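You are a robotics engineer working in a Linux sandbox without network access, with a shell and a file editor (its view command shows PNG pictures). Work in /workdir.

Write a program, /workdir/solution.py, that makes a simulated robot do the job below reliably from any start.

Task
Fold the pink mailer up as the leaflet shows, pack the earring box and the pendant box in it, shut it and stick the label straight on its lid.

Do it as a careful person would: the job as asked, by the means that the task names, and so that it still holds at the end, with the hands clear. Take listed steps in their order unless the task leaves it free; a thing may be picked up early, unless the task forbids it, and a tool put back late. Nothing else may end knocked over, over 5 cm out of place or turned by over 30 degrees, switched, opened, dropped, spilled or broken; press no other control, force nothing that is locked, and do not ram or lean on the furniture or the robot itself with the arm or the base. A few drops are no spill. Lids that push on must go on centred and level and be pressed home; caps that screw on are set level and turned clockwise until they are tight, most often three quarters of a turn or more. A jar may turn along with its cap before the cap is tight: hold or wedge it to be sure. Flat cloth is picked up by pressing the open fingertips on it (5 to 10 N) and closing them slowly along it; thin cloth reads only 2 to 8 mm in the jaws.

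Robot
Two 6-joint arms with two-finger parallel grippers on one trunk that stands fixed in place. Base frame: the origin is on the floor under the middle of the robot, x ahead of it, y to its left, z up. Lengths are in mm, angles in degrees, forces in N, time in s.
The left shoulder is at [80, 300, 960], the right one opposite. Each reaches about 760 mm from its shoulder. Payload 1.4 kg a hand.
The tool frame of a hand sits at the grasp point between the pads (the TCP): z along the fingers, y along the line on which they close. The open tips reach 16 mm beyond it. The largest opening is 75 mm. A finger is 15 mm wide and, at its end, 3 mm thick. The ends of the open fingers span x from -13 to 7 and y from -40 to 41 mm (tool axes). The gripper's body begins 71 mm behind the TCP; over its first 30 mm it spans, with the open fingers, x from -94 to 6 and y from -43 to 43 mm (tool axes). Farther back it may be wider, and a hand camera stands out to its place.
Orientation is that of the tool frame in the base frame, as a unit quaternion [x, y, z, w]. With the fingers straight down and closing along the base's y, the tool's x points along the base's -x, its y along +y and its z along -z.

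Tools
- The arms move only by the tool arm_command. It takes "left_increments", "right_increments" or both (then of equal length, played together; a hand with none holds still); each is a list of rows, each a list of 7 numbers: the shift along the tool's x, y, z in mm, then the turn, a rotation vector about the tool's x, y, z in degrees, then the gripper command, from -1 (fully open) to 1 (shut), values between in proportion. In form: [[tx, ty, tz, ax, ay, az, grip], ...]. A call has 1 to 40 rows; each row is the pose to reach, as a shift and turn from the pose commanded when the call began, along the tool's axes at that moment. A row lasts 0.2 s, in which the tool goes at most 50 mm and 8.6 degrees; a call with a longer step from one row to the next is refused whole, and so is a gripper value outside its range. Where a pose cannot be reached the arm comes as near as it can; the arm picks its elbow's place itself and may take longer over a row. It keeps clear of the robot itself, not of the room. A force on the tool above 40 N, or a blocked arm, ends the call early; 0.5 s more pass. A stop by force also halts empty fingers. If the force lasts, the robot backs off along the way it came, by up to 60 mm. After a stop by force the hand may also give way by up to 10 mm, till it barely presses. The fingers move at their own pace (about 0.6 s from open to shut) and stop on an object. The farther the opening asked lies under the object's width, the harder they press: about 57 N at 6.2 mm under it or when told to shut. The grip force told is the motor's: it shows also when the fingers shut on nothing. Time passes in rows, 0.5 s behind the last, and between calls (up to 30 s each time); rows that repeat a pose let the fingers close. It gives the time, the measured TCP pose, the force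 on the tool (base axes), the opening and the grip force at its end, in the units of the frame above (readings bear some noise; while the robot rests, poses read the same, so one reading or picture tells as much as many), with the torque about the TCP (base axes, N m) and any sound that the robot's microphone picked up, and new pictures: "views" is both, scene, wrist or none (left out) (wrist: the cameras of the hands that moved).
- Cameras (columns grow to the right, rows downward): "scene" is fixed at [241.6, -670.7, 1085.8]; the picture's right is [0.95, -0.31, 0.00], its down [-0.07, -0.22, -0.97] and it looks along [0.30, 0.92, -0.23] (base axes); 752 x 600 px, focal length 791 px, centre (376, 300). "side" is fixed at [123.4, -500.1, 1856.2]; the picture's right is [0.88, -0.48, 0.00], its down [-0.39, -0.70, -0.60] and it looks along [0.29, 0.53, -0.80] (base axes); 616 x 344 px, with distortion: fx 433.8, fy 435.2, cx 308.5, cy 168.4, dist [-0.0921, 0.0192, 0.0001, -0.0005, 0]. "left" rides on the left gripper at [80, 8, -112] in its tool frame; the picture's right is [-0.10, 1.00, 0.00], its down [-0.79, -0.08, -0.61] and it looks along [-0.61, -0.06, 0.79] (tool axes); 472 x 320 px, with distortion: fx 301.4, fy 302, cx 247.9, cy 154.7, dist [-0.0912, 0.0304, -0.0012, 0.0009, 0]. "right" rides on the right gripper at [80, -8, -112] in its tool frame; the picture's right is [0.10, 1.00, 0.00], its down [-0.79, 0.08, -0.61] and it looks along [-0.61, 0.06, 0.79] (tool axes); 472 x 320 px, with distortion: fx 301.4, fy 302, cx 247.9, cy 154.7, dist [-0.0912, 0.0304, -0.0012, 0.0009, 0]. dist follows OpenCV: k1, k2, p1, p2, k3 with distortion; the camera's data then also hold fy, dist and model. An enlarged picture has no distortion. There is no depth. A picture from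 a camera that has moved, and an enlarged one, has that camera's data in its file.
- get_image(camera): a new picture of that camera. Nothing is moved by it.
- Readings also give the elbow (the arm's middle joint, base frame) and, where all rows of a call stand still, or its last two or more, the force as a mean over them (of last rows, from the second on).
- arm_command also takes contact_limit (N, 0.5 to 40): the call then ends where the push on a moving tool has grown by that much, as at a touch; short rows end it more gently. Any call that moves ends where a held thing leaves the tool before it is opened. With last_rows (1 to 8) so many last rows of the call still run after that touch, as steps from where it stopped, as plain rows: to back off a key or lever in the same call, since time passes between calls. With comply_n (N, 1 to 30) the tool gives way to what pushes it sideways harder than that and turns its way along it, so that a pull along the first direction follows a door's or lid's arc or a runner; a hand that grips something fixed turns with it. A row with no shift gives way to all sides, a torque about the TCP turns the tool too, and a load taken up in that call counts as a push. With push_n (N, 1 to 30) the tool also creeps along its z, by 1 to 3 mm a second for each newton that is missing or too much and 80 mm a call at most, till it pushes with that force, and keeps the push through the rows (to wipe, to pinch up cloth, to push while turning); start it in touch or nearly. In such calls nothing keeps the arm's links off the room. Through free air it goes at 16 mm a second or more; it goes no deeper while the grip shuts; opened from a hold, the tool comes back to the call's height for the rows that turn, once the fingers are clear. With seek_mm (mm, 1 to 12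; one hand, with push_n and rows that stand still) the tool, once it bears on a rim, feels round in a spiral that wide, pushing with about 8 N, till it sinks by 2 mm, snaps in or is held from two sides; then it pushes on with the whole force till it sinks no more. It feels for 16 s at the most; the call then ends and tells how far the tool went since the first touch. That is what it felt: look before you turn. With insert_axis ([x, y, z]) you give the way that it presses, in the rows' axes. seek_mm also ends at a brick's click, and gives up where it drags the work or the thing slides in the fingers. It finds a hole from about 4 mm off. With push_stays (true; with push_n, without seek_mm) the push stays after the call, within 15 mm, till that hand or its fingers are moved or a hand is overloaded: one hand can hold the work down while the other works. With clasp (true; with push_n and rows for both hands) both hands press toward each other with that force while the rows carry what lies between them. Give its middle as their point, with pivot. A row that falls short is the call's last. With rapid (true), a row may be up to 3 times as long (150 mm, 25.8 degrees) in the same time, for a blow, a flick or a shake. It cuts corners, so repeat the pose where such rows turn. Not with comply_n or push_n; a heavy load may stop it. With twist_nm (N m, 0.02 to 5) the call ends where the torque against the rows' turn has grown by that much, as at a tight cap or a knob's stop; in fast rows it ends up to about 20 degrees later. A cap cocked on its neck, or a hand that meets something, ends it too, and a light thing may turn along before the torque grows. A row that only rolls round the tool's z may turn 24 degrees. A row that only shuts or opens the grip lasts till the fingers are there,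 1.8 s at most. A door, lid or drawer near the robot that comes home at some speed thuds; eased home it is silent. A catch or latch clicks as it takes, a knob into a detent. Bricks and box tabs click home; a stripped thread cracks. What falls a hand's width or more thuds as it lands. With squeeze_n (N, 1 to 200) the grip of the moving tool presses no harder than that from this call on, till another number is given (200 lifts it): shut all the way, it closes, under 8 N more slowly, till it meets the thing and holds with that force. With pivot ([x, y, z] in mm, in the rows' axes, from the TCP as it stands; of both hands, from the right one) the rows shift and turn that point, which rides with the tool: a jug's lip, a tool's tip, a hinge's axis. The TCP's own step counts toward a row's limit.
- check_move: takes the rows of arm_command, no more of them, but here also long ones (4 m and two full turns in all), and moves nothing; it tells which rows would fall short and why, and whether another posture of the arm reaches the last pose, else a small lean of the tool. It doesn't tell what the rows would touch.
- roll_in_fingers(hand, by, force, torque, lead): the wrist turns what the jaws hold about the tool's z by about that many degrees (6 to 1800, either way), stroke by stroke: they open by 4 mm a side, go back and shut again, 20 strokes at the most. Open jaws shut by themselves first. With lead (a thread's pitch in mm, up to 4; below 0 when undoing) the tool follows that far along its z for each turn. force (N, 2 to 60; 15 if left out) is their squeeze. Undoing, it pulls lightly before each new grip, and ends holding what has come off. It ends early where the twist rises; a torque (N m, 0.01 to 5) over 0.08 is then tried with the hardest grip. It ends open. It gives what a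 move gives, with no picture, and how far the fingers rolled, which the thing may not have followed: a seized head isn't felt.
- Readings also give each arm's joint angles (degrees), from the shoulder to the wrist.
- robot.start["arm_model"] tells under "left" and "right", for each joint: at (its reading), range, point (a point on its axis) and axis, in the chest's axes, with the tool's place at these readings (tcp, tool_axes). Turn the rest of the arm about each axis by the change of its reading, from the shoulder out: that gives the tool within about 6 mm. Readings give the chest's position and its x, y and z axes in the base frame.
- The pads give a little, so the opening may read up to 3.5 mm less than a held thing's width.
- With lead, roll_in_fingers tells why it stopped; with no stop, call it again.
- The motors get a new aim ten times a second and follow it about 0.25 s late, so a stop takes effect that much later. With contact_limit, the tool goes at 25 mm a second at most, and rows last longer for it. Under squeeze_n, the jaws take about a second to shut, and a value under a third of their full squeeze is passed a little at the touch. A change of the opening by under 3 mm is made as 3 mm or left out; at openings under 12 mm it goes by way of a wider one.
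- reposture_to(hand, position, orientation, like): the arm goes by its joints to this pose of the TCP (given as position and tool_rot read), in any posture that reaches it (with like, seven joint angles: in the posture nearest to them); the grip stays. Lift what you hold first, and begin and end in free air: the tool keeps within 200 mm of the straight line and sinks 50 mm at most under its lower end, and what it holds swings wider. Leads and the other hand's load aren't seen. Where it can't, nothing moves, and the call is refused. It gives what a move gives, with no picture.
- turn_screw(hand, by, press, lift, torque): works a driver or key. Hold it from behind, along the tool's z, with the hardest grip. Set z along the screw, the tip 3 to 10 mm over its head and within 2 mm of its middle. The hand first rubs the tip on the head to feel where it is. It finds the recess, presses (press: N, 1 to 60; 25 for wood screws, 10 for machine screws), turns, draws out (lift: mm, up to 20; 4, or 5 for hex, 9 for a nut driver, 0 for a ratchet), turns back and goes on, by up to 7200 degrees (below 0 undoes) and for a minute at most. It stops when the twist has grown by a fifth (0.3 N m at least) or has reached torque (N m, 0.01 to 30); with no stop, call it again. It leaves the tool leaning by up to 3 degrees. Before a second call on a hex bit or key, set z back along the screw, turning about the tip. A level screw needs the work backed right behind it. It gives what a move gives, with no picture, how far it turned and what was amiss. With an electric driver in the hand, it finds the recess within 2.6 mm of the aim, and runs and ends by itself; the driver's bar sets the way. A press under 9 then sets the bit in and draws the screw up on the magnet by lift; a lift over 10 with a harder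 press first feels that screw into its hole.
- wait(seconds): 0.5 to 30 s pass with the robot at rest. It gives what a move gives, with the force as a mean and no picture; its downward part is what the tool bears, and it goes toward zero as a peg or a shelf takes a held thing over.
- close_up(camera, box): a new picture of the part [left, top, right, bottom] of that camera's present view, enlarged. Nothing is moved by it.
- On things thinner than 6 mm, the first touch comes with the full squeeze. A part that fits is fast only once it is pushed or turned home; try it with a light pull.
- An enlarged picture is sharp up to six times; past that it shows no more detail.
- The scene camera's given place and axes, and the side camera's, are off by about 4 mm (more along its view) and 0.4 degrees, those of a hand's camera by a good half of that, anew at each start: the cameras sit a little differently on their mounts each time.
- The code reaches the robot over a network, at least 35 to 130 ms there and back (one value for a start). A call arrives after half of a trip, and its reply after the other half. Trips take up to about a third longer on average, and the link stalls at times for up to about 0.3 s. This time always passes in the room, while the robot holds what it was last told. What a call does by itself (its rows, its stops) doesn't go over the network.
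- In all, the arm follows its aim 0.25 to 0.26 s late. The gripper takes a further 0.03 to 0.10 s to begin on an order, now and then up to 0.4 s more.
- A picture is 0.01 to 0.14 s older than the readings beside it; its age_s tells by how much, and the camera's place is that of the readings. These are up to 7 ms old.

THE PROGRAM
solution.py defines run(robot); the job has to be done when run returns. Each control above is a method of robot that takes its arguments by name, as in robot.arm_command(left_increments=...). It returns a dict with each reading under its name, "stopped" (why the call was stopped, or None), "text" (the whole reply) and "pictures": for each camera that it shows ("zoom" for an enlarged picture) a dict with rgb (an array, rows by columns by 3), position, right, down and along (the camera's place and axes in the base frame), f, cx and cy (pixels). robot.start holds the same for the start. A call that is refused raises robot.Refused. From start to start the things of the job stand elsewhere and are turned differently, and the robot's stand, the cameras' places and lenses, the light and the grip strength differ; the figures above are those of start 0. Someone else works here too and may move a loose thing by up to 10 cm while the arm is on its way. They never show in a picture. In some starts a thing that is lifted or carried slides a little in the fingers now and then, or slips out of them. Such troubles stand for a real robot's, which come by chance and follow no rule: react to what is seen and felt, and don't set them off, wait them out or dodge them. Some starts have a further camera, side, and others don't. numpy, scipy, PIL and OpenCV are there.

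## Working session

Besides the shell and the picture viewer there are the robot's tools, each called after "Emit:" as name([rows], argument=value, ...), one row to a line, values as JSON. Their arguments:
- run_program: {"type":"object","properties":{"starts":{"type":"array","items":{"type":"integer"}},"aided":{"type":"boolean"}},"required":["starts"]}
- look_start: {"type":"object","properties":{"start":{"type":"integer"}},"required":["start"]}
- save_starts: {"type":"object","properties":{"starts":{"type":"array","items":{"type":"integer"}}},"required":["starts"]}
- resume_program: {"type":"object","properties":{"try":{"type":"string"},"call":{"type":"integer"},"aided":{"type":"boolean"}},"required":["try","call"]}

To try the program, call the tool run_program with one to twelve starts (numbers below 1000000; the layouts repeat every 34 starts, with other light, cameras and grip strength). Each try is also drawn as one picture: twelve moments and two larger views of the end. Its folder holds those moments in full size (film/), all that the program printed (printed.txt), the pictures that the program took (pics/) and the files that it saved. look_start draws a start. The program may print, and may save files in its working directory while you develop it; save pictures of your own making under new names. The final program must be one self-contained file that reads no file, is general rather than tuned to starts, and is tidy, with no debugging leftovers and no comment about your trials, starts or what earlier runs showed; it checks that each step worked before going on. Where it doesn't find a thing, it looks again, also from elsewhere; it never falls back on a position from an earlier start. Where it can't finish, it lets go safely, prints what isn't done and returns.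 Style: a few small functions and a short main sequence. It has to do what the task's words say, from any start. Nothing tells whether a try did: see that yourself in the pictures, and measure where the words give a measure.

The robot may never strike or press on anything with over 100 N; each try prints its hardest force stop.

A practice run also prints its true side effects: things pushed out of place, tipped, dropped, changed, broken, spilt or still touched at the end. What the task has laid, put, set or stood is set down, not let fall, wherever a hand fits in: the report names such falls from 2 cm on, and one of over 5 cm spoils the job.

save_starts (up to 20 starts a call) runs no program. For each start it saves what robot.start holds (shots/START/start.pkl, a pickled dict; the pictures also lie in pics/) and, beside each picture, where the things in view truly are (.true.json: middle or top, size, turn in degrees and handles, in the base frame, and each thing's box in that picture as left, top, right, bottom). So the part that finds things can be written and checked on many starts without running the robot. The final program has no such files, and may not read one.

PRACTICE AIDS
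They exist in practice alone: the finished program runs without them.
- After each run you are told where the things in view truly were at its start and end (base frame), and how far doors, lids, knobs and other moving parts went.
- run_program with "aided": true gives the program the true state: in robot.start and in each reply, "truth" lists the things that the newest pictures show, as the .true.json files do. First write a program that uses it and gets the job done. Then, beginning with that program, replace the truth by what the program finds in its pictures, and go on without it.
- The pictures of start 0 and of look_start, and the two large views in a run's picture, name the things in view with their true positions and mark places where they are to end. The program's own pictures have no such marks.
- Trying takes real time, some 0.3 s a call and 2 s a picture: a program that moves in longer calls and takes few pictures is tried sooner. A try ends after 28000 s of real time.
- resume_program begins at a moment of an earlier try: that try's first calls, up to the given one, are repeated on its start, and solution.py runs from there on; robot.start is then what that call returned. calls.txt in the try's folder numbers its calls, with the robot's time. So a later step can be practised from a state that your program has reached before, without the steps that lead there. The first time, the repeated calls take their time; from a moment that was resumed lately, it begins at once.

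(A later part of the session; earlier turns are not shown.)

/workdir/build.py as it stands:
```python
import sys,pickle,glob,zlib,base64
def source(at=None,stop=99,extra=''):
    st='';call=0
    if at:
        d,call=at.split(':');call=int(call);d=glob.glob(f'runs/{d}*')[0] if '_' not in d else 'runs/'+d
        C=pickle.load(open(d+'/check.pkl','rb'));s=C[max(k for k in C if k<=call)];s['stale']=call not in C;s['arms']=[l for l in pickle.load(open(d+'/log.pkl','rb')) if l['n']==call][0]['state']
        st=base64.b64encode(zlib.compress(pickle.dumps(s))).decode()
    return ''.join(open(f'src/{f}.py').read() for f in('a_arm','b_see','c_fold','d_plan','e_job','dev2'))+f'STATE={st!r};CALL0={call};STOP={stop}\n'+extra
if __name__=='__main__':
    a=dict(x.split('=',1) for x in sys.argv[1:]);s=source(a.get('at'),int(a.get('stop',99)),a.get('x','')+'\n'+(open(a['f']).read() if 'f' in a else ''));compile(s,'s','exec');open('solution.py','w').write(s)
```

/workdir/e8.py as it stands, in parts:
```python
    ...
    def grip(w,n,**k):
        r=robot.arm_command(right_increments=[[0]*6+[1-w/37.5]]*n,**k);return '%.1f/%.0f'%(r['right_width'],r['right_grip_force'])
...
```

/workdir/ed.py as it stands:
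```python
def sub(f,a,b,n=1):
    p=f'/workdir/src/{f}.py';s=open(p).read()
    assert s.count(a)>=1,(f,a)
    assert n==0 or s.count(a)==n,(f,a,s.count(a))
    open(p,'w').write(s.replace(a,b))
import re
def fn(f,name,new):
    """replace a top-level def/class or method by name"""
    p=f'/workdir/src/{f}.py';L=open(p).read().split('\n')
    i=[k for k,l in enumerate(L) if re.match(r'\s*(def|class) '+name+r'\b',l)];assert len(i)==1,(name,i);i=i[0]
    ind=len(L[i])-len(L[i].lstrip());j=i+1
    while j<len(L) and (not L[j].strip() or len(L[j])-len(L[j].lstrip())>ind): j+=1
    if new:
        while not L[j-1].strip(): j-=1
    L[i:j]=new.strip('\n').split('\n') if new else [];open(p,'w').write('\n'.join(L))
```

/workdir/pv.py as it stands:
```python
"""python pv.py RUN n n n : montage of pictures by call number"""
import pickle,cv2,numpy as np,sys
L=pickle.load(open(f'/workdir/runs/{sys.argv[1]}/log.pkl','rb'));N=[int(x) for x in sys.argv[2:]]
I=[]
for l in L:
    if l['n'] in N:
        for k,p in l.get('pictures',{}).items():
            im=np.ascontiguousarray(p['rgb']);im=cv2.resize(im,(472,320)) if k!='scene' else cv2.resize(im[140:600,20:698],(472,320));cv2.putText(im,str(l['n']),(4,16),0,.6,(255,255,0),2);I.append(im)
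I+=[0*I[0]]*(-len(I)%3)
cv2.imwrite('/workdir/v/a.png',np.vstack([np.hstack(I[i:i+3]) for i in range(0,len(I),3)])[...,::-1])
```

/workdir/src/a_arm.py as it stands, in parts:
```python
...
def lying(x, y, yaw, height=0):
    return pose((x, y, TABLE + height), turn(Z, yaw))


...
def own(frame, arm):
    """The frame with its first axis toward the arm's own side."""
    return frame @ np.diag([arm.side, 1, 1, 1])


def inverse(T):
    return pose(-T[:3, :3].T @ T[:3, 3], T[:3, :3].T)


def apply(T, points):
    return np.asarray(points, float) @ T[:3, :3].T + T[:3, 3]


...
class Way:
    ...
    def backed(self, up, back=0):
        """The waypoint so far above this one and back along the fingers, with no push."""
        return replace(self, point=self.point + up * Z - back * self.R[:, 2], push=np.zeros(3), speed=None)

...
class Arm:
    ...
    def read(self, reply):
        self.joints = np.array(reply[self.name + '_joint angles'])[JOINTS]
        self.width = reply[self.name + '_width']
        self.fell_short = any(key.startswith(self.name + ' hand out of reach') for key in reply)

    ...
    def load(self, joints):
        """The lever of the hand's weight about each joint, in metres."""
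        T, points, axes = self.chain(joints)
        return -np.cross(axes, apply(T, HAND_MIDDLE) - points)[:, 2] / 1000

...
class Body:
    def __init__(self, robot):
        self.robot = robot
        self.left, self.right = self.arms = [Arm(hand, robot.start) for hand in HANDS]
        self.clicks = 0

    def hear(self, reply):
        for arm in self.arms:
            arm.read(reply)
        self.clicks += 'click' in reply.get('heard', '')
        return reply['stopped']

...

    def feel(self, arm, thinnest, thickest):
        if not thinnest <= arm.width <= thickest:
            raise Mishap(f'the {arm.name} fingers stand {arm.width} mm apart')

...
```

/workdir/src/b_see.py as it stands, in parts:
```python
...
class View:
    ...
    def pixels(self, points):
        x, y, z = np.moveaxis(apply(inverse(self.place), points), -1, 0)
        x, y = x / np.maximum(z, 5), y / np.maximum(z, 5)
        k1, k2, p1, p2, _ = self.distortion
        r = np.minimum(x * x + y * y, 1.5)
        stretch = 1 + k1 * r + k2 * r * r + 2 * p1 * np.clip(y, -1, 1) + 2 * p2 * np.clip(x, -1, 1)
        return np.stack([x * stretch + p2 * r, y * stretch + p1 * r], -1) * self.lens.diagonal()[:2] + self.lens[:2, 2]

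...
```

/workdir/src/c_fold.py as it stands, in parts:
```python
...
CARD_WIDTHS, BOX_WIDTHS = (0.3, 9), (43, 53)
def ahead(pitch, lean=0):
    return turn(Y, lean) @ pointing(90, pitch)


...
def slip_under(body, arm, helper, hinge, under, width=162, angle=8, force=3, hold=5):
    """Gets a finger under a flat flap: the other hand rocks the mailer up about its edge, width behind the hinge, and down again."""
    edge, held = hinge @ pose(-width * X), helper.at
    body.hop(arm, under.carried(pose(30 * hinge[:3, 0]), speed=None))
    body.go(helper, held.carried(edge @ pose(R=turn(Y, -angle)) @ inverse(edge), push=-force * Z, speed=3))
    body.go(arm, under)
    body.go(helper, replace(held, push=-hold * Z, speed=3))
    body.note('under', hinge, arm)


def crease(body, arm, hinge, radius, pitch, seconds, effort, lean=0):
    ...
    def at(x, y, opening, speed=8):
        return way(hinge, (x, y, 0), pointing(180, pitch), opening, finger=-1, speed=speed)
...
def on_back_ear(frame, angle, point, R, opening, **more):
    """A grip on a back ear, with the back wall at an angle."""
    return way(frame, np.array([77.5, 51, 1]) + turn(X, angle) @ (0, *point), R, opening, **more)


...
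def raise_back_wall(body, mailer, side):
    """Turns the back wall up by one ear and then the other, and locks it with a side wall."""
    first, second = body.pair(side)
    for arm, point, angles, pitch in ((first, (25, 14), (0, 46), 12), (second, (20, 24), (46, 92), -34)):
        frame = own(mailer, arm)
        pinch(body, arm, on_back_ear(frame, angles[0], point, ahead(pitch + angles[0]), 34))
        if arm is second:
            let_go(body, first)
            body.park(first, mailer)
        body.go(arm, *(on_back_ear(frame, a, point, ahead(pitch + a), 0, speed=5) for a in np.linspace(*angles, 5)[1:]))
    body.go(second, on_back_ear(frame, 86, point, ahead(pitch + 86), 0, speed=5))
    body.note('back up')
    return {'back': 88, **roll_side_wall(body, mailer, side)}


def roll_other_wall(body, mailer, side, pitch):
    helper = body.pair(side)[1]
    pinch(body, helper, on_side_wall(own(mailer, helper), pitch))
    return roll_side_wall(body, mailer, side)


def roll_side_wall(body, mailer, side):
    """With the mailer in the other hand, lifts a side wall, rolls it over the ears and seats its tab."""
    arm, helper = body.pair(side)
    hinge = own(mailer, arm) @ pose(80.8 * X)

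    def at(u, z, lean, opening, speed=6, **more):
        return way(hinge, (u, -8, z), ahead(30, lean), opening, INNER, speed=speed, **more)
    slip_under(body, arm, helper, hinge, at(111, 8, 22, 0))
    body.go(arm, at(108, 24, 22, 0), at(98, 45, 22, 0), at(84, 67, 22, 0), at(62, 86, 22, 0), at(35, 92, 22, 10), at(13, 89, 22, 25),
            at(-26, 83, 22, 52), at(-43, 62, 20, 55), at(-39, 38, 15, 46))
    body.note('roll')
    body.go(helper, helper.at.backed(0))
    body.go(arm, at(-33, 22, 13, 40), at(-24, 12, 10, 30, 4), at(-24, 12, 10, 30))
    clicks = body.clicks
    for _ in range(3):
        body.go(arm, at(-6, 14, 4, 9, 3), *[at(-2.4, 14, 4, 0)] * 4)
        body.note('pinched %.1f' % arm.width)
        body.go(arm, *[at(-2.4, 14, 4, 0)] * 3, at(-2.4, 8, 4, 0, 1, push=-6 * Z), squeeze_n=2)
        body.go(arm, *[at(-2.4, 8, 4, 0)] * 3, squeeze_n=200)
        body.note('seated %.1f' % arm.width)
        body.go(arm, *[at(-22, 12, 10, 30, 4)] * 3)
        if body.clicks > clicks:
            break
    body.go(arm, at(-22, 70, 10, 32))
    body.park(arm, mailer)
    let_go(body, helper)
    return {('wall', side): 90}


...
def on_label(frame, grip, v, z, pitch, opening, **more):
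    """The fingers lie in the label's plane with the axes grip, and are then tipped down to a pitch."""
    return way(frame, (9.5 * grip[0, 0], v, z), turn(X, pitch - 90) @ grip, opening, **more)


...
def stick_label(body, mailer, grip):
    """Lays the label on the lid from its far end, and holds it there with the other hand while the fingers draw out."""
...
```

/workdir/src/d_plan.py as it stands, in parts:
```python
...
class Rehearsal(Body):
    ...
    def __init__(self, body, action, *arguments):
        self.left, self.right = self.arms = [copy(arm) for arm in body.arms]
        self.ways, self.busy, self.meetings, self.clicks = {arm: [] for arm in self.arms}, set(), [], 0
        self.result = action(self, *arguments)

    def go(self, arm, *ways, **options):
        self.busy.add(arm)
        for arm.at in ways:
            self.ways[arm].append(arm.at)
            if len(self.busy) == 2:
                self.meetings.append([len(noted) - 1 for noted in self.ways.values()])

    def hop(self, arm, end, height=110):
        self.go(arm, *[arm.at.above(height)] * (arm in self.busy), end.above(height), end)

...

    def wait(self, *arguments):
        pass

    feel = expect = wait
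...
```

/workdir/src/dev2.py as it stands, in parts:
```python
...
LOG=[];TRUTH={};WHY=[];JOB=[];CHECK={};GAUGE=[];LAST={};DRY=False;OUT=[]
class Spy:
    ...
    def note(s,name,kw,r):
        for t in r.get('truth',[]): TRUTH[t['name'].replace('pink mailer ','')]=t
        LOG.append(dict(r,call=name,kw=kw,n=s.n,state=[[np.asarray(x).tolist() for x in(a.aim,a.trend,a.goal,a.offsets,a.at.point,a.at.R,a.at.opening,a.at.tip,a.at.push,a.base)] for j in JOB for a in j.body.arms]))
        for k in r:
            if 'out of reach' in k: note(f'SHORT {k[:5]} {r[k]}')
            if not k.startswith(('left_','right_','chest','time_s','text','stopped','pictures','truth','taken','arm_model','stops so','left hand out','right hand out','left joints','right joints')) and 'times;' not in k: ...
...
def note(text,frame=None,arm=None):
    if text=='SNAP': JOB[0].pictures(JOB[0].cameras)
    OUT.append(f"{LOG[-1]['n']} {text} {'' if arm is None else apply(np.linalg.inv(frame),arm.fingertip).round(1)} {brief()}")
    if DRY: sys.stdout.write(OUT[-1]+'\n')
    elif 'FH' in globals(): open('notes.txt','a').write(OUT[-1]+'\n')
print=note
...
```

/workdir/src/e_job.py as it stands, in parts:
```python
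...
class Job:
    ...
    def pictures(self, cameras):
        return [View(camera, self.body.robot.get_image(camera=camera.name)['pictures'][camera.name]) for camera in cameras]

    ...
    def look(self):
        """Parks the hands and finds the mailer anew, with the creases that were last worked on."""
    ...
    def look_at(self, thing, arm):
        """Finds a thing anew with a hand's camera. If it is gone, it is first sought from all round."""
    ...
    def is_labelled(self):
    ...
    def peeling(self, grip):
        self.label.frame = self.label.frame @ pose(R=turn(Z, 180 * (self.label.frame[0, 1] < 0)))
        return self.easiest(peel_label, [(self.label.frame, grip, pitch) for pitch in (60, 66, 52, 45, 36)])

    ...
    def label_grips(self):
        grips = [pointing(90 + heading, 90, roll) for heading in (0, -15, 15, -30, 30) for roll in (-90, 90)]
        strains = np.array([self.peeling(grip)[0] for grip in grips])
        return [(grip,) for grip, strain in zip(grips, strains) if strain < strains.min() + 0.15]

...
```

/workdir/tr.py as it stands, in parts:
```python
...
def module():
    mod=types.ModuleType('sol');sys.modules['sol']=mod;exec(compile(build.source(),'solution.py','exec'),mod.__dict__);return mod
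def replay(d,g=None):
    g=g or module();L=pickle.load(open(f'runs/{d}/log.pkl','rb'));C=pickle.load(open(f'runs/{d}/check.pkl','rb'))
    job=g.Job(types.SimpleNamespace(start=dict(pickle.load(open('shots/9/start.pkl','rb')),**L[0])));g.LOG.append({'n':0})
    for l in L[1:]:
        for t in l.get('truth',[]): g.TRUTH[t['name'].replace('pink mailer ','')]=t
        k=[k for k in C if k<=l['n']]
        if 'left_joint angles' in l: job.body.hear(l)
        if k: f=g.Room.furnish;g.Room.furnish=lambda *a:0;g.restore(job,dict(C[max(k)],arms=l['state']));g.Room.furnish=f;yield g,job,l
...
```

```bash
cd /workdir && cat > un.py <<'EOF'
"""slip_under table: height of the floor when rocked, miss of finger before/after setting down"""
import sys,glob,re,numpy as np,tr
g0=tr.module()
for d in sorted(sum([glob.glob(f'runs/{a}*') for a in sys.argv[1:]],[])):
    try: N=open(d+'/notes.txt').read()
    except OSError: continue
    U=[int(m[1]) for m in re.finditer(r'(\d+) under',N)];o=[];g0.TRUTH.clear()
    for g,job,l in tr.replay(d[5:],g0):
        if l['n']+1 in U:
            a=[a for a in job.body.arms if a.name+'_increments' in l['kw']][0];e=a.fingertip-a.at.point
            o.append(f"z{g.TRUTH['pink mailer']['centre'][2]-741:3.0f} m{np.hypot(*e[:2]):3.0f}{e[2]:3.0f}")
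        if l['n'] in U: e=a.fingertip-a.at.point;o[-1]+=f" >{np.hypot(*e[:2]):3.0f}{e[2]:3.0f}"
    print(d[5:8],d[14:],' | '.join(o))
EOF
python un.py 099 100 101
```

```text
099 12 z 26 m  2  1 >  7 -3 | z 12 m  6  1 >  5 -0 | z 10 m  1  1 >  2  1 | z 10 m  1 -0 >  1 -0
099 14 z 27 m  2 -1 >  5 -4 | z 11 m  3  0 >  4 -2 | z 10 m  3 -1 >  2 -2 | z 10 m  1  1 >  2  1
099 18 z 26 m  4 -1 >  7 -4 | z 11 m  5  0 >  6 -2 | z 10 m  2 -1 >  3 -2 | z 10 m  3  2 >  4  1
099 22 z 26 m  4 -1 >  5 -3 | z 11 m  6 -0 >  6 -2 | z  9 m  4 -1 >  5 -1 | z  9 m  1  0 >  5  1
099 25 z 27 m  4 -2 >  6 -4 | z 11 m  5 -2 >  6 -3 | z 10 m  1 -2 >  1 -2 | z 10 m  1 -1 >  3 -1
099 26 z 26 m  4 -1 >  6 -3 | z 12 m  4  1 >  5 -2 | z 10 m  3  1 >  3 -0 | z 10 m  3 -3 >  1 -3
099 27 z 26 m  2 -2 >  6 -4 | z 11 m  5 -1 >  5 -3 | z 10 m  0  0 >  1 -1 | z 11 m  1 -1 >  2 -1
099 28 
099 30 z 27 m  2 -1 >  5 -3 | z 11 m  4 -1 >  3 -2 | z 10 m  3 -1 >  2 -1 | z  9 m  0  0 >  1  0
099 31 z 27 m  3 -2 >  6 -5 | z 11 m  5  0 >  6 -1 | z 10 m  1 -1 >  2 -1 | z 10 m  1  2 >  2  0
099 32 z 25 m  1  1 >  5 -3 | z 11 m  2  1 >  4  0 | z 10 m  2  0 >  3  0 | z  9 m  2  0 >  2 -0
099 33 z 26 m  3 -1 >  3 -2 | z 11 m  4  1 >  5  1 | z 10 m  5 -2 >  4 -2 | z 10 m  1  2 >  2  1
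100 35 z 26 m  4 -3 >  6 -5 | z 12 m  6 -1 >  6 -3 | z 10 m  2 -2 >  2 -2 | z 10 m  0 -2 >  1 -2
100 37 z 26 m  3 -2 >  6 -3 | z 11 m  5  0 >  4 -1 | z 10 m  2 -2 >  2 -2 | z 10 m  1  1 >  2  1
100 38 z 25 m  4 -1 >  5 -3
100 39 z 26 m  3 -2 >  6 -4 | z 11 m  1  0 >  4 -4 | z 10 m  1  1 >  2  0 | z 10 m  3 -1 >  1 -1
100 40 z 25 m  1 -1 >  5 -4 | z 11 m  3 -0 >  5 -0 | z 12 m  4 -1 >  4 -1
100 42 z 27 m  2 -1 >  5 -3 | z 11 m  7 -0 >  6 -2 | z  9 m  1 -1 >  1 -1 | z  9 m  2 -2 >  0 -1
100 44 z 27 m  2 -1 >  5 -3 | z 12 m  7 -1 >  5 -2 | z 10 m  1  1 >  2  1 | z  9 m  5 -2 >  5 -3
100 45 z 25 m  3 -2 >  6 -4 | z 11 m  3 -1 >  4 -3 | z 11 m  3 -1 >  3 -1
100 47 z 26 m  2 -1 >  5 -3 | z 11 m  2  0 >  5 -2 | z 10 m  3 -2 >  3 -2 | z 10 m  1  1 >  1  0
100 56 z 27 m  1  0 >  4 -3 | z 11 m  6 -1 >  6 -3 | z 10 m  2  0 >  1 -0 | z 10 m  1  0 >  1  0
100 58 z 26 m  6  7 >  8  5 | z 11 m  7 -1 >  6 -2 | z 10 m  3 -1 >  3 -1 | z 10 m  2 -1 >  2 -1
100 62 z 26 m  2 -1 >  2 -3 | z 12 m  7 -1 >  6 -2 | z 11 m  4  0 >  2  1 | z 10 m  1 -1 >  1 -1
101 34 z 26 m  3 -2 >  6 -4 | z 11 m  5 -1 >  5 -1 | z 10 m  2  1 >  2  0 | z  9 m  3 -0 >  3 -1
101 36 z 27 m  2  0 >  4 -3 | z 11 m  5 -0 >  5 -2 | z 10 m  2  1 >  2  1 | z 10 m  3  1 >  3  0
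101 38 z 26 m  4 -2 >  5 -3 | z 11 m  4  0 >  5 -2 | z 10 m  2  0 >  2 -0 | z 10 m  2 -2 >  0 -1
101 40 z 26 m  2 -2 >  6 -4 | z 11 m  5  1 >  6  0 | z 11 m  4 -1 >  4 -1 | z 10 m  1  1 >  2 -0
101 41 z 27 m  2 -1 >  5 -4 | z 12 m  8 -1 >  7 -3 | z 10 m  2 -0 >  3 -0 | z 10 m  1 -1 >  1 -2
101 43 z 27 m  3 -0 >  3 -1 | z 11 m  2  1 >  4 -2 | z 11 m  2 -1 >  2 -1 | z  9 m  1 -1 >  1 -1
101 45 z 11 m  6 -2 >  6 -3 | z 24 m  3  0 >  6 -3 | z  9 m  2  2 >  2 -1 | z  9 m 10 -5 > 11 -5
101 46 z 26 m  2 -1 >  4 -2 | z 11 m  2  0 >  3 -1 | z 10 m  2 -1 >  2 -2 | z 10 m  2  1 >  1  0
101 47 z 26 m  2 -0 >  5 -3 | z 11 m  6 -1 >  6 -2 | z 10 m  3 -2 >  3 -2 | z 10 m  0  1 >  2  1
101 49 z 30 m  9 -0 >  8 -3 | z 11 m  4 -0 >  4 -2 | z 11 m  1 -1 >  1 -1 | z  9 m  1  0 >  3  0
101 50 z 26 m  3  2 >  6 -0 | z 11 m  7  3 >  6  2 | z 10 m  2  1 >  2  0 | z 10 m  1  4 >  1  4
101 51 z 26 m  4 -2 >  7 -5 | z 12 m  4  0 >  5 -1 | z 10 m  3 -1 >  3 -1 | z  9 m  2 -2 >  1 -2
```

```bash
cd /workdir && for d in runs/099* runs/100* runs/101*; do grep -oE "^[0-9]+ (roll |pinched)" $d/notes.txt | awk '{if($2=="roll")printf " "; else printf "p"}'; done | tr -s ' ' '\n' | sort | uniq -c
python - <<'EOF'
from ed import *
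sub('c_fold','''    body.note('under', hinge, arm)
''','''    body.note('under', hinge, arm)
    body.feel(helper, *CARD_WIDTHS)
''')
sub('c_fold','''    body.go(second, on_back_ear(frame, 86, point, ahead(pitch + 86), 0, speed=5))
    body.note('back up')
    return {'back': 88, **roll_side_wall(body, mailer, side)}
''','''    holds = [on_back_ear(frame, a, point, ahead(pitch + a), 0, speed=5) for a in (86, 86, 95, 101, 101, 107)]
    body.go(second, holds[0])
    body.note('back up')
    return {'back': 88, **roll_side_wall(body, mailer, side, holds)}
''')
sub('c_fold','''    return roll_side_wall(body, mailer, side)
''','''    return roll_side_wall(body, mailer, side, [helper.at] * 5)
''')
sub('c_fold','''def roll_side_wall(body, mailer, side):
    """With the mailer in the other hand, lifts a side wall, rolls it over the ears and seats its tab."""''',
'''def roll_side_wall(body, mailer, side, holds):
    """With the mailer in the other hand, lifts a side wall and rolls it over the ears. Tries that hand's holds until the tab clicks home."""''')
sub('c_fold','''    for _ in range(3):
        body.go(arm, at(-6, 14''','''    for hold in holds:
        body.go(helper, hold)
        body.go(arm, at(-6, 14''')
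sub('d_plan','''        self.ways, self.busy, self.meetings, self.clicks = {arm: [] for arm in self.arms}, set(), [], 0
''','''        self.ways, self.busy, self.meetings = {arm: [] for arm in self.arms}, set(), []
''')
sub('d_plan','''    def wait(self, *arguments):
        pass
''','''    def heard_click(self):
        return True

    def wait(self, *arguments):
        pass
''')
sub('a_arm','''        self.clicks = 0
''','''        self.clicked = False
''')
sub('a_arm',"self.clicks += 'click' in","self.clicked |= 'click' in")
sub('a_arm','''    def feel(self, arm, thinnest''','''    def heard_click(self):
        """Whether a click was heard since this was last asked."""
        clicked, self.clicked = self.clicked, False
        return clicked

    def feel(self, arm, thinnest''')
sub('c_fold','''    clicks = body.clicks
''','''    body.heard_click()
''')
sub('c_fold','if body.clicks > clicks:','if body.heard_click():')
EOF
cat > x1.py <<'EOF'
def trial(job):
    body=job.body;mailer=lying(*M0);frame=own(mailer,body.left)
    holds=[on_back_ear(frame,a,(20,24),ahead(-34+a),0,speed=5) for a in (86,86,95,101,101,107)]
    global slip_under
    slip_under=lambda *a:0
    job.folds={'back':88,**roll_side_wall(body,mailer,1,holds)};job.mailer.frame=mailer;job.look()
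EOF
python - <<'EOF'
import pickle,numpy as np
C=pickle.load(open('/workdir/runs/101_start45/check.pkl','rb'));F=C[232]['things'][0][0];M=(F[0,3],F[1,3],np.degrees(np.arctan2(F[1,0],F[0,0])));print(list(C),M)
open('/workdir/x1.py','a').write('M0=(%.2f,%.2f,%.2f)\n'%M)
print({k:v['step'] for k,v in pickle.load(open('/workdir/runs/101_start47/check.pkl','rb')).items()})
print({k:v['step'] for k,v in pickle.load(open('/workdir/runs/101_start46/check.pkl','rb')).items()})
EOF
python build.py at=101_start45:246 f=x1.py
```

```text
      1 
     34 p
     24 pp
      7 ppp
[47, 88, 157, 197, 211, 232] (np.float64(343.0260690096761), np.float64(86.71203299458176), np.float64(-88.1645386492086))
{47: -1, 80: 0, 115: 1, 141: 2, 155: 3, 176: 4, 206: 5, 232: 6, 250: 7, 268: 8, 283: 9, 298: 10, 316: 11, 339: 12}
{47: -1, 80: 0, 132: 1, 146: 2, 160: 3, 181: 4, 211: 5, 233: 6, 251: 7, 269: 8, 284: 9, 299: 10, 317: 11, 340: 12}
```

Emit:
resume_program(try="101_start45", call=246, aided=true)

```text
start 45: the program ran to its end; ended at 675 s after 19 calls; force stops 1, the hardest at 48 N; side effects: mailer is still touched; mailer left back ear is still touched; mailer right side is still touched; mailer right inner is still touched; picture: runs/102_start45/film.png
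truly, at the start (base frame, mm): pink mailer middle [320.0, 170.0, 741.0], turned -108.0 degrees; earring box middle [328.0, 339.0, 751.0], turned 101.0 degrees; pink mailer inside top [324.0, 169.0, 742.0], turned -108.0 degrees; pendant box middle [524.0, 206.0, 751.0], turned 105.0 degrees; label middle [464.0, -223.0, 802.0], turned -109.0 degrees; pink mailer right inner wall middle [268.0, 6.0, 741.0], turned to -0.0 degrees (shut 90.0, open 0.0); pink mailer right wall top middle [277.0, 36.0, 741.0], turned to -0.0 degrees (shut 90.0, open 0.0); pink mailer right outer wall middle [287.0, 65.0, 741.0], turned to -0.0 degrees (shut 90.0, open 0.0); pink mailer right back ear middle [364.0, 51.0, 741.0], turned to 0.0 degrees (shut 90.0, open 0.0); pink mailer right front ear middle [215.0, 98.0, 741.0], turned to -0.0 degrees (shut 90.0, open 0.0); pink mailer right lid wing middle [444.0, 32.0, 741.0], turned to 0.0 degrees (shut 90.0, open 0.0); pink mailer left front ear middle [276.0, 290.0, 741.0], turned to -0.0 degrees (shut 90.0, open 0.0); pink mailer left outer wall middle [353.0, 275.0, 741.0], turned to -0.0 degrees (shut 90.0, open 0.0); pink mailer back wall middle [396.0, 146.0, 741.0], turned to -0.0 degrees (shut 90.0, open 0.0); pink mailer left wall top middle [363.0, 305.0, 741.0], turned to -0.0 degrees (shut 90.0, open 0.0); pink mailer front wall middle [244.0, 194.0, 741.0], turned to 0.0 degrees (shut 90.0, open 0.0)
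truly, at the end (base frame, mm): pink mailer middle [340.0, 82.0, 753.0], turned -88.0 degrees; earring box middle [262.0, 456.0, 749.0], turned 58.0 degrees; pink mailer inside top [343.0, 82.0, 755.0], turned -88.0 degrees; pendant box middle [523.0, 345.0, 749.0], turned 108.0 degrees; label middle [464.0, -223.0, 802.0], turned -109.0 degrees; pink mailer left back ear middle [364.0, 163.0, 789.0], turned to 88.7 degrees (shut 90.0, open 0.0); pink mailer right outer wall middle [337.0, 1.0, 783.0], turned to 89.3 degrees (shut 90.0, open 0.0); pink mailer right inner wall middle [335.0, 16.0, 789.0], turned to 107.8 degrees (shut 90.0, open 0.0); pink mailer right front ear middle [309.0, 3.0, 775.0], turned to 89.5 degrees (shut 90.0, open 0.0); pink mailer right back ear middle [370.0, 5.0, 792.0], turned to 89.3 degrees (shut 90.0, open 0.0); pink mailer right wall top middle [330.0, 3.0, 813.0], turned to 48.6 degrees (shut 90.0, open 0.0); pink mailer left outer wall middle [336.0, 192.0, 751.0], turned to 1.4 degrees (shut 90.0, open 0.0); pink mailer left front ear middle [304.0, 159.0, 772.0], turned to 91.1 degrees (shut 90.0, open 0.0); pink mailer left wall top middle [334.0, 223.0, 752.0], turned to 0.3 degrees (shut 90.0, open 0.0); pink mailer front wall middle [285.0, 80.0, 771.0], turned to 91.5 degrees (shut 90.0, open 0.0); pink mailer back wall middle [389.0, 85.0, 792.0], turned to 78.7 degrees (shut 90.0, open 0.0)
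truly, parts that move: pink mailer right inner wall turns from 90 (shut) to 0 (open) degrees: -0 at the start, -0.1 to 125.2 on the way, 107.8 at the end; pink mailer right wall top turns from 90 (shut) to 0 (open) degrees: -0 at the start, -0.3 to 61.1 on the way, 48.6 at the end; pink mailer right outer wall turns from 90 (shut) to 0 (open) degrees: -0 at the start, -3.1 to 90.5 on the way, 89.3 at the end; pink mailer right back ear turns from 90 (shut) to 0 (open) degrees: 0 at the start, 0 to 172 on the way, 89.3 at the end; pink mailer right front ear turns from 90 (shut) to 0 (open) degrees: -0 at the start, -75.9 to 172.1 on the way, 89.5 at the end; pink mailer right lid wing turns from 90 (shut) to 0 (open) degrees: 0 at the start, 0 to 0.8 on the way, 0.8 at the end; pink mailer left front ear turns from 90 (shut) to 0 (open) degrees: -0 at the start, -75.9 to 172.1 on the way, 91.1 at the end; pink mailer left outer wall turns from 90 (shut) to 0 (open) degrees: -0 at the start, -0.1 to 6.5 on the way, 1.4 at the end
265 GAVE UP stopped in row 3 (left hand): the force on the tool passed its limit at 48 N (the readings are from after the stop); the commanded pose is now the measured one
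```

```bash
cd /workdir && python ns.py 102 45
```

```text
== 102_start45 247 roll rFE92 rBE97 rO90 rT60 rI55 M346,86,-83 | 251 pinched 5.5 lBE89 rBE90 rI121 M343,85,-87 | 253 seated 5.4 | 256 pinched 5.6 rT55 rI125 M343,80,-88 | 258 seated 5.3 B79 | 261 pinched 5.8 | 263 seated 5.6 rT58 rI122 | 265 stopped in row 3 (left hand): the force on the tool passed its limit at 48 N (the readings are from after the stop); the commanded pose is now the measured one rT49 rI108 | 265 GAVE UP stopped in row 3 (left hand): the force on the tool passed its limit at 48 N (the readings are from after the stop); the commanded pose is now the measured one
```

```bash
cd /workdir && python - <<'EOF'
from ed import *
sub('c_fold','''    holds = [on_back_ear(frame, a, point, ahead(pitch + a), 0, speed=5) for a in (86, 86, 95, 101, 101, 107)]
    body.go(second, holds[0])
    body.note('back up')
    return {'back': 88, **roll_side_wall(body, mailer, side, holds)}
''','''    body.go(second, on_back_ear(frame, 86, point, ahead(pitch + 86), 0, speed=5))
    body.note('back up')
    return {'back': 88, **roll_side_wall(body, mailer, side)}
''')
sub('c_fold',', [helper.at] * 5)',')')
sub('c_fold','''def roll_side_wall(body, mailer, side, holds):
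    """With the mailer in the other hand, lifts a side wall and rolls it over the ears. Tries that hand's holds until the tab clicks home."""''',
'''def roll_side_wall(body, mailer, side):
    """With the mailer in the other hand, lifts a side wall, rolls it over the ears and seats its tab.

    If the tab does not click, an ear may stand proud: the other hand then eases its grip and presses what it holds down on the floor."""''')
sub('c_fold','''    for hold in holds:
        body.go(helper, hold)
''','''    for attempt in range(6):
        if attempt == 2:
            body.go(helper, *[helper.at] * 3, replace(helper.at, push=-6 * Z), squeeze_n=8)
            body.note('eased')
''')
EOF
sed -i 's/,1,holds)/,1)/' x1.py; python build.py at=101_start45:246 f=x1.py
```

```text
(no output)
```

Emit:
resume_program(try="101_start45", call=246, aided=true)

```text
start 45: the program ran to its end; ended at 716 s after 37 calls; force stops 0; side effects: none; picture: runs/103_start45/film.png
truly, at the start (base frame, mm): pink mailer middle [320.0, 170.0, 741.0], turned -108.0 degrees; earring box middle [328.0, 339.0, 751.0], turned 101.0 degrees; pink mailer inside top [324.0, 169.0, 742.0], turned -108.0 degrees; pendant box middle [524.0, 206.0, 751.0], turned 105.0 degrees; label middle [464.0, -223.0, 802.0], turned -109.0 degrees; pink mailer right inner wall middle [268.0, 6.0, 741.0], turned to -0.0 degrees (shut 90.0, open 0.0); pink mailer right wall top middle [277.0, 36.0, 741.0], turned to -0.0 degrees (shut 90.0, open 0.0); pink mailer right outer wall middle [287.0, 65.0, 741.0], turned to -0.0 degrees (shut 90.0, open 0.0); pink mailer right back ear middle [364.0, 51.0, 741.0], turned to 0.0 degrees (shut 90.0, open 0.0); pink mailer right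 front ear middle [215.0, 98.0, 741.0], turned to -0.0 degrees (shut 90.0, open 0.0); pink mailer right lid wing middle [444.0, 32.0, 741.0], turned to 0.0 degrees (shut 90.0, open 0.0); pink mailer left front ear middle [276.0, 290.0, 741.0], turned to -0.0 degrees (shut 90.0, open 0.0); pink mailer left outer wall middle [353.0, 275.0, 741.0], turned to -0.0 degrees (shut 90.0, open 0.0); pink mailer back wall middle [396.0, 146.0, 741.0], turned to -0.0 degrees (shut 90.0, open 0.0); pink mailer left wall top middle [363.0, 305.0, 741.0], turned to -0.0 degrees (shut 90.0, open 0.0); pink mailer front wall middle [244.0, 194.0, 741.0], turned to 0.0 degrees (shut 90.0, open 0.0)
truly, at the end (base frame, mm): pink mailer middle [346.0, 73.0, 741.0], turned -75.0 degrees; earring box middle [262.0, 456.0, 749.0], turned 58.0 degrees; pink mailer inside top [350.0, 74.0, 742.0], turned -75.0 degrees; pendant box middle [523.0, 345.0, 749.0], turned 108.0 degrees; label middle [464.0, -223.0, 802.0], turned -109.0 degrees; pink mailer right wall top middle [376.0, -40.0, 789.0], turned to 47.9 degrees (shut 90.0, open 0.0); pink mailer right inner wall middle [370.0, -17.0, 807.0], turned to 46.5 degrees (shut 90.0, open 0.0); daisy clay bead middle [335.0, 420.0, 748.0], turned -90.0 degrees; pink mailer left inner wall middle [301.0, 239.0, 742.0], turned to 0.2 degrees (shut 90.0, open 0.0); pink mailer right front ear middle [334.0, -13.0, 771.0], turned to 86.1 degrees (shut 90.0, open 0.0); pink mailer right outer wall middle [371.0, -23.0, 764.0], turned to 51.6 degrees (shut 90.0, open 0.0); pink mailer left wall top middle [309.0, 209.0, 741.0], turned to 0.3 degrees (shut 90.0, open 0.0); white clay bead middle [405.0, 420.0, 745.0], turned -90.0 degrees;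 pink mailer left lid wing middle [451.0, 198.0, 812.0], turned to 1.0 degrees (shut 90.0, open 0.0); brass spacer bead middle [335.0, 480.0, 744.0], turned -90.0 degrees; pink mailer left back ear middle [380.0, 165.0, 776.0], turned to 83.4 degrees (shut 90.0, open 0.0)
truly, parts that move: pink mailer right inner wall turns from 90 (shut) to 0 (open) degrees: -0 at the start, -0 to 82.8 on the way, 46.5 at the end; pink mailer right wall top turns from 90 (shut) to 0 (open) degrees: -0 at the start, -0 to 83.2 on the way, 47.9 at the end; pink mailer right outer wall turns from 90 (shut) to 0 (open) degrees: -0 at the start, -0 to 91 on the way, 51.6 at the end; pink mailer right back ear turns from 90 (shut) to 0 (open) degrees: 0 at the start, 0 to 105.3 on the way, 89.3 at the end; pink mailer right front ear turns from 90 (shut) to 0 (open) degrees: -0 at the start, -0 to 116 on the way, 86.1 at the end; pink mailer right lid wing turns from 90 (shut) to 0 (open) degrees: 0 at the start, 0 to 0 on the way, 0 at the end; pink mailer left front ear turns from 90 (shut) to 0 (open) degrees: -0 at the start, -0 to 90.7 on the way, 81.4 at the end; pink mailer left outer wall turns from 90 (shut) to 0 (open) degrees: -0 at the start, -0 to 0.8 on the way, 0.2 at the end
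283 err [ 1.5 -0.4 -0.4]
```

```bash
cd /workdir && python ns.py 103 45; python tr.py 103_start45 257 262 | cut -c1-140; cat > x2.py <<'EOF'
def trial(job):
    body=job.body;arm=body.right;grip=job.label_grips()[0][0]
    job.look_at(job.label,arm);_,(label,grip,pitch)=job.peeling(grip);note(f'pitch {pitch} {grip[:,2]}')
    def N(t): note(f"{t} w{arm.width} g{LOG[-1]['right_grip_force']} f{LOG[-1]['right_wrist_force']}",label,arm)
    def P(): body.robot.close_up(camera='scene',box=[int(x) for x in np.r_[c-(70,70),c+(70,40)]])
    c=job.pictures(job.cameras[2:])[0].pixels(label[:3,3])
    body.hop(arm, on_label(label, grip, -56, 4, pitch, 28), 100)
    body.go(arm, on_label(label, grip, -25, 1, pitch, 28, speed=5));N('in');P()
    body.go(arm, *[on_label(label, grip, -25, 1, pitch, 0, speed=20)] * 5,squeeze_n=7);N('shut');P()
    for v,z in ((-24,6),(-24,10),(-22,20)): body.go(arm, on_label(label, grip, v, z, pitch, 0, speed=3));N('up');P()
    body.go(arm,on_label(label, grip, -12, 70, pitch, 0, speed=5),squeeze_n=200);N('off');P()
    stick_label(body,job.mailer.frame,grip);job.is_labelled()
EOF
python build.py at=101_start47:339 f=x2.py
```

```text
== 103_start45 247 roll rFE114 rBE99 rO91 rT67 rI7 M350,91,-82 | 250 pinched 0.0 B79 rBE102 rT78 M364,103,-77 | 252 seated 0.0 | 254 pinched 0.0 rFE110 rI11 | 256 seated 0.0 M367,103,-76 | 258 eased rFE93 rT81 rI4 | 259 pinched 0.0 rFE110 rBE105 rI10 M365,101,-73 | 261 seated 0.0 rFE114 | 263 pinched 0.0 B82 rFE109 rI13 | 265 seated 0.0 F84 lFE85 lBE81 rFE89 rBE89 rI78 M354,80,-79 | 267 pinched 0.0 lFE82 lBE76 M356,72,-77 | 269 seated 0.0 | 271 pinched 0.0 F81 rT75 M357,69,-77 | 273 seated 0.0 | B41 lBE83 rFE86 rO52 rT48 rI46 M348,71,-75
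```

Emit:
resume_program(try="101_start47", call=339, aided=true)

```text
start 47: the program ran to its end; ended at 917 s after 31 calls; force stops 0; side effects: none; picture: runs/104_start47/film.png
truly, at the start (base frame, mm): pink mailer middle [394.0, -25.0, 741.0], turned -111.0 degrees; earring box middle [460.0, 312.0, 749.0], turned 126.0 degrees; pink mailer inside top [397.0, -27.0, 742.0], turned -111.0 degrees; pendant box middle [605.0, 249.0, 749.0], turned -171.0 degrees; label middle [367.0, -281.0, 802.0], turned -91.0 degrees; pink mailer right front ear middle [284.0, -91.0, 741.0], turned to -0.0 degrees (shut 90.0, open 0.0); pink mailer right outer wall middle [354.0, -128.0, 741.0], turned to -0.0 degrees (shut 90.0, open 0.0); pink mailer right wall top middle [343.0, -157.0, 741.0], turned to -0.0 degrees (shut 90.0, open 0.0); pink mailer front wall middle [319.0, 3.0, 741.0], turned to 0.0 degrees (shut 90.0, open 0.0); pink mailer right inner wall middle [332.0, -186.0, 741.0], turned to -0.0 degrees (shut 90.0, open 0.0); daisy clay bead middle [385.0, 370.0, 748.0], turned -90.0 degrees; pink mailer right back ear middle [431.0, -147.0, 741.0], turned to 0.0 degrees (shut 90.0, open 0.0); white clay bead middle [455.0, 370.0, 745.0], turned -90.0 degrees; pink mailer left inner wall middle [456.0, 135.0, 741.0], turned to -0.0 degrees (shut 90.0, open 0.0); pink mailer back wall middle [468.0, -54.0, 741.0], turned to -0.0 degrees (shut 90.0, open 0.0); pink mailer left wall top middle [445.0, 107.0, 741.0], turned to -0.0 degrees (shut 90.0, open 0.0)
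truly, at the end (base frame, mm): pink mailer middle [403.0, 62.0, 741.0], turned -82.0 degrees; earring box middle [397.0, 99.0, 751.0], turned -173.0 degrees; pink mailer inside top [407.0, 62.0, 742.0], turned -82.0 degrees; pendant box middle [407.0, 33.0, 751.0], turned -86.0 degrees; label middle [407.0, 36.0, 798.0], turned -82.0 degrees; label stand middle [369.0, -281.0, 771.0], turned -91.0 degrees; daisy clay bead middle [385.0, 370.0, 748.0], turned -90.0 degrees; pink mailer left wall top middle [392.0, 140.0, 799.0], turned to 88.3 degrees (shut 90.0, open 0.0); brass spacer bead middle [385.0, 430.0, 744.0], turned -90.0 degrees; pink mailer right wall top middle [414.0, -16.0, 799.0], turned to 87.8 degrees (shut 90.0, open 0.0); pink mailer left front ear middle [363.0, 135.0, 769.0], turned to 89.4 degrees (shut 90.0, open 0.0); white clay bead middle [455.0, 370.0, 745.0], turned -90.0 degrees; pink mailer left outer wall middle [391.0, 142.0, 770.0], turned to 89.5 degrees (shut 90.0, open 0.0); pink mailer right front ear middle [385.0, -20.0, 769.0], turned to 89.4 degrees (shut 90.0, open 0.0); pink mailer left inner wall middle [392.0, 137.0, 771.0], turned to 91.0 degrees (shut 90.0, open 0.0); pink mailer left lid wing middle [393.0, 133.0, 775.0], turned to 91.3 degrees (shut 90.0, open 0.0)
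truly, parts that move: pink mailer right front ear turns from 90 (shut) to 0 (open) degrees: -0 at the start, -78.6 to 172.1 on the way, 89.4 at the end; pink mailer right outer wall turns from 90 (shut) to 0 (open) degrees: -0 at the start, -1.2 to 89.7 on the way, 89.5 at the end; pink mailer right wall top turns from 90 (shut) to 0 (open) degrees: -0 at the start, -0 to 100.4 on the way, 87.8 at the end; pink mailer front wall turns from 90 (shut) to 0 (open) degrees: 0 at the start, 0 to 164.2 on the way, 89.4 at the end; pink mailer right inner wall turns from 90 (shut) to 0 (open) degrees: -0 at the start, -0 to 105.8 on the way, 91.5 at the end; pink mailer right back ear turns from 90 (shut) to 0 (open) degrees: 0 at the start, -2.4 to 172 on the way, 89.5 at the end; pink mailer left inner wall turns from 90 (shut) to 0 (open) degrees: -0 at the start, -0 to 104.3 on the way, 91 at the end; pink mailer back wall turns from 90 (shut) to 0 (open) degrees: -0 at the start, -1 to 91.7 on the way, 90.9 at the end
370 err [ 3.  -0.4  0.1] F~0/89 B~0/91 Lid~0/92 Tk~0/88 lFE~0/89 lO~0/90 lW~0/91 rFE~0/89 rBE~0/90 rO~0/90 rW~0/89
```

```bash
cd /workdir && python ns.py 104 47; python pv.py 104_start47 $(seq 344 356)
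```

```text
== 104_start47 lI91 M395,62,-82 | 341 pitch 36 [0. 1. -0.] | 344 in w27.0 g0.1 f[-2.8, 0.0, 1.1] [8.7 -24.7 2.2] | 346 shut w0.5 g7.3 f[-3.6, -0.2, 4.4] [7.8 -12.8 11.3] | 348 up w0.5 g7.4 f[0.8, 1.2, -3.3] [7.7 -16.3 12.] | 350 up w0.5 g7.6 f[-0.5, 0.8, -3.1] [9.5 -20.6 12.7] | 352 up w0.5 g7.5 f[0.3, 0.2, -3.3] [9.4 -20.2 21.7] | 354 off w0.5 g7.6 f[0.1, 1.3, -2.5] [8.5 -11.3 70.8] lW91 | F89 B91 Lid92 Tk88 rBE90 rI92 | 370 label seen True [1. -0.1 1.] | 370 label [4.3 0.3 0.] z798.0 | 370 err [3. -0.4 0.1] F~0/89 B~0/91 Lid~0/92 Tk~0/88 lFE~0/89 lO~0/90 lW~0/91 rFE~0/89 rBE~0/90 rO~0/90 rW~0/89
```

View /workdir/v/a.png

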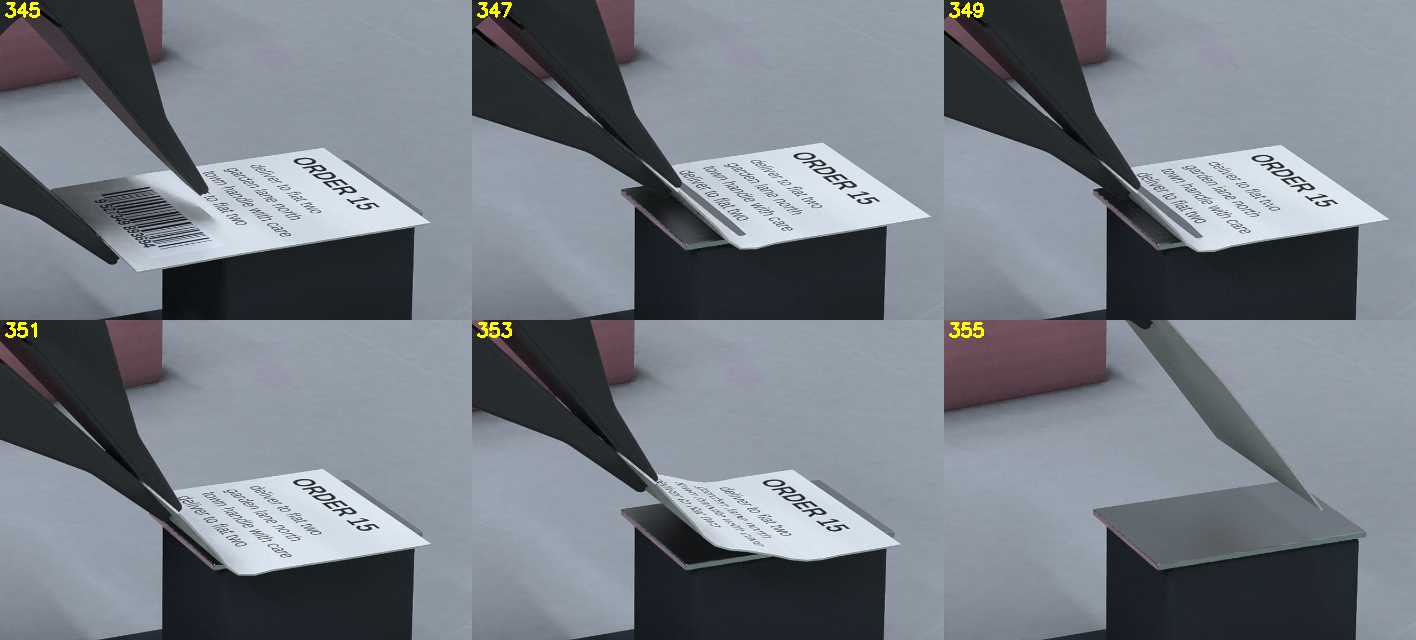

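```bash
cd /workdir && python tr.py 103_start45 247 251 | cut -c1-140;  python tr.py 102_start45 247 251 | cut -c1-140; python - <<'EOF'
import pickle,numpy as np
for d in ('102','103'):
  L=pickle.load(open(f'runs/{d}_start45/log.pkl','rb'))
  for l in L[:5]: print(l['n'],l['time_s'],l['left_position'],l['left_width'],l['left_grip_force'],l['right_position'],l['right_width'])
EOF
```

```text
246 631.8 [356.0, 164.4, 779.0] 1.1 58.8 [333.1, -116.0, 756.9] 0.0
247 640.6 [355.7, 164.9, 778.8] 1.1 58.8 [333.7, 26.0, 794.6] 46.4
248 641.8 [357.2, 165.2, 780.1] 1.0 59.1 [333.3, 25.7, 793.3] 46.4
249 644.5 [357.9, 166.0, 780.8] 1.0 58.6 [334.5, 21.4, 771.7] 30.3
250 645.4 [357.9, 165.9, 780.8] 1.0 59.0 [334.4, 21.3, 771.5] 30.2
246 631.8 [356.0, 164.4, 779.0] 1.1 58.8 [333.1, -116.0, 756.9] 0.0
247 640.6 [357.1, 168.9, 780.2] 1.1 58.9 [336.3, 31.1, 822.3] 46.2
248 641.9 [358.5, 169.6, 781.1] 1.1 58.5 [336.7, 31.2, 822.3] 46.1
249 644.0 [363.0, 178.7, 784.1] 1.1 58.6 [350.4, 32.8, 816.3] 29.7
250 646.2 [364.0, 181.1, 785.3] 1.1 59.5 [356.0, 29.0, 815.8] 0.0
```

```bash
cd /workdir && cat > bs.py <<'EOF'
"""box in the fingers: drift in tool axes while held"""
import sys,glob,re,numpy as np,tr
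g0=tr.module()
for d in sorted(sum([glob.glob(f'runs/{a}*') for a in sys.argv[1:]],[])):
    o=[];g0.TRUTH.clear();ref=None
    for g,job,l in tr.replay(d[5:],g0):
        a=job.body.left
        if 'left_width' not in l: continue
        if a.at.opening==0 and 40<a.width<55:
            T=[t for t in l.get('truth',[]) if t['name'].endswith(' box')]
            P=[g.apply(g.inverse(a.pose)@g.GAUGE[0],t['centre']) for t in T];P=[p for p in P if np.linalg.norm(p)<40]
            if P:
                if ref is None: ref=P[0];o.append([0,0])
                o[-1]=[max(o[-1][0],np.linalg.norm(P[0]-ref)),o[-1][1]+1]
        else: ref=None
    print(d[5:8],d[14:],' '.join('%.0f/%d'%tuple(x) for x in o),end=' ;  ')
EOF
python bs.py 099 100 101
```

```text
099 12 2/3 3/5 2/5 ;  099 14 2/3 6/3 6/5 6/5 ;  099 18 1/3 1/5 2/5 ;  099 22 3/3 2/5 3/5 ;  099 25 2/3 2/4 2/5 2/5 ;  099 26 1/3 3/3 3/5 2/5 ;  099 27 2/3 2/4 2/5 3/5 ;  099 28 2/3 ;  099 30 6/3 3/3 4/5 3/5 ;  099 31 2/3 3/5 3/5 ;  099 32 1/3 2/5 3/5 ;  099 33 4/3 3/3 2/3 4/5 2/5 ;  100 35 2/4 2/4 4/5 6/5 ;  100 37 1/3 2/3 2/3 6/5 2/5 ;  100 38 2/3 4/3 ;  100 39 3/3 2/3 2/5 3/5 ;  100 40 1/3 3/3 ;  100 42 5/5 4/5 ;  100 44 3/3 3/3 3/5 2/5 ;  100 45 3/3 4/3 ;  100 47 3/3 3/5 3/5 ;  100 56 3/3 3/5 3/5 ;  100 58 6/3 3/3 3/5 3/5 ;  100 62 3/3 2/3 2/5 2/5 ;  101 34 1/3 2/3 3/5 2/5 ;  101 36 5/4 4/3 6/5 2/5 ;  101 38 3/3 4/3 5/5 2/5 ;  101 40 2/3 4/3 2/5 3/5 ;  101 41 3/3 3/3 4/5 6/5 ;  101 43 2/3 6/5 2/5 ;  101 45 3/3 2/3 ;  101 46 2/3 2/5 2/5 ;  101 47 3/3 3/5 3/5 ;  101 49 1/3 4/5 4/5 ;  101 50 1/3 1/3 2/5 2/5 ;  101 51 1/3 3/4 3/5 3/5 ;  
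```

```bash
cd /workdir && cat > x1.py <<'EOF'
M0=(343.03,86.71,-88.16)
def trial(job):
    body=job.body;mailer=lying(*M0);helper=body.left;frame=own(mailer,helper)
    def N(t): note(f"{t} w{helper.width} g{LOG[-1]['left_grip_force']} f{LOG[-1]['left_wrist_force']} B{TRUTH['back wall']['now']} z{TRUTH['pink mailer']['centre'][2]}",frame,helper)
    held=helper.at.backed(0)
    body.go(helper,*[helper.at]*3,squeeze_n=8);N('eased')
    body.go(helper,*[replace(held,push=-7*Z)]*2);N('pressed')
    body.go(helper,*[replace(held,push=-10*Z)]*2);N('pressed')
    body.go(helper,*[helper.at]*3,squeeze_n=200);N('tight')
    body.go(helper,held);N('free')
    body.go(helper,on_back_ear(frame,82,(20,24),ahead(-34+82),0,speed=5));N('back')
    global slip_under
    slip_under=lambda *a:0
    job.folds={'back':88,**roll_side_wall(body,mailer,1)};job.mailer.frame=mailer;job.look()
EOF
head -2 runs/103_start45/calls.txt; python build.py at=101_start45:246 f=x1.py
```

```text
1 4.3 s arm_command
2 4.4 s get_image
```

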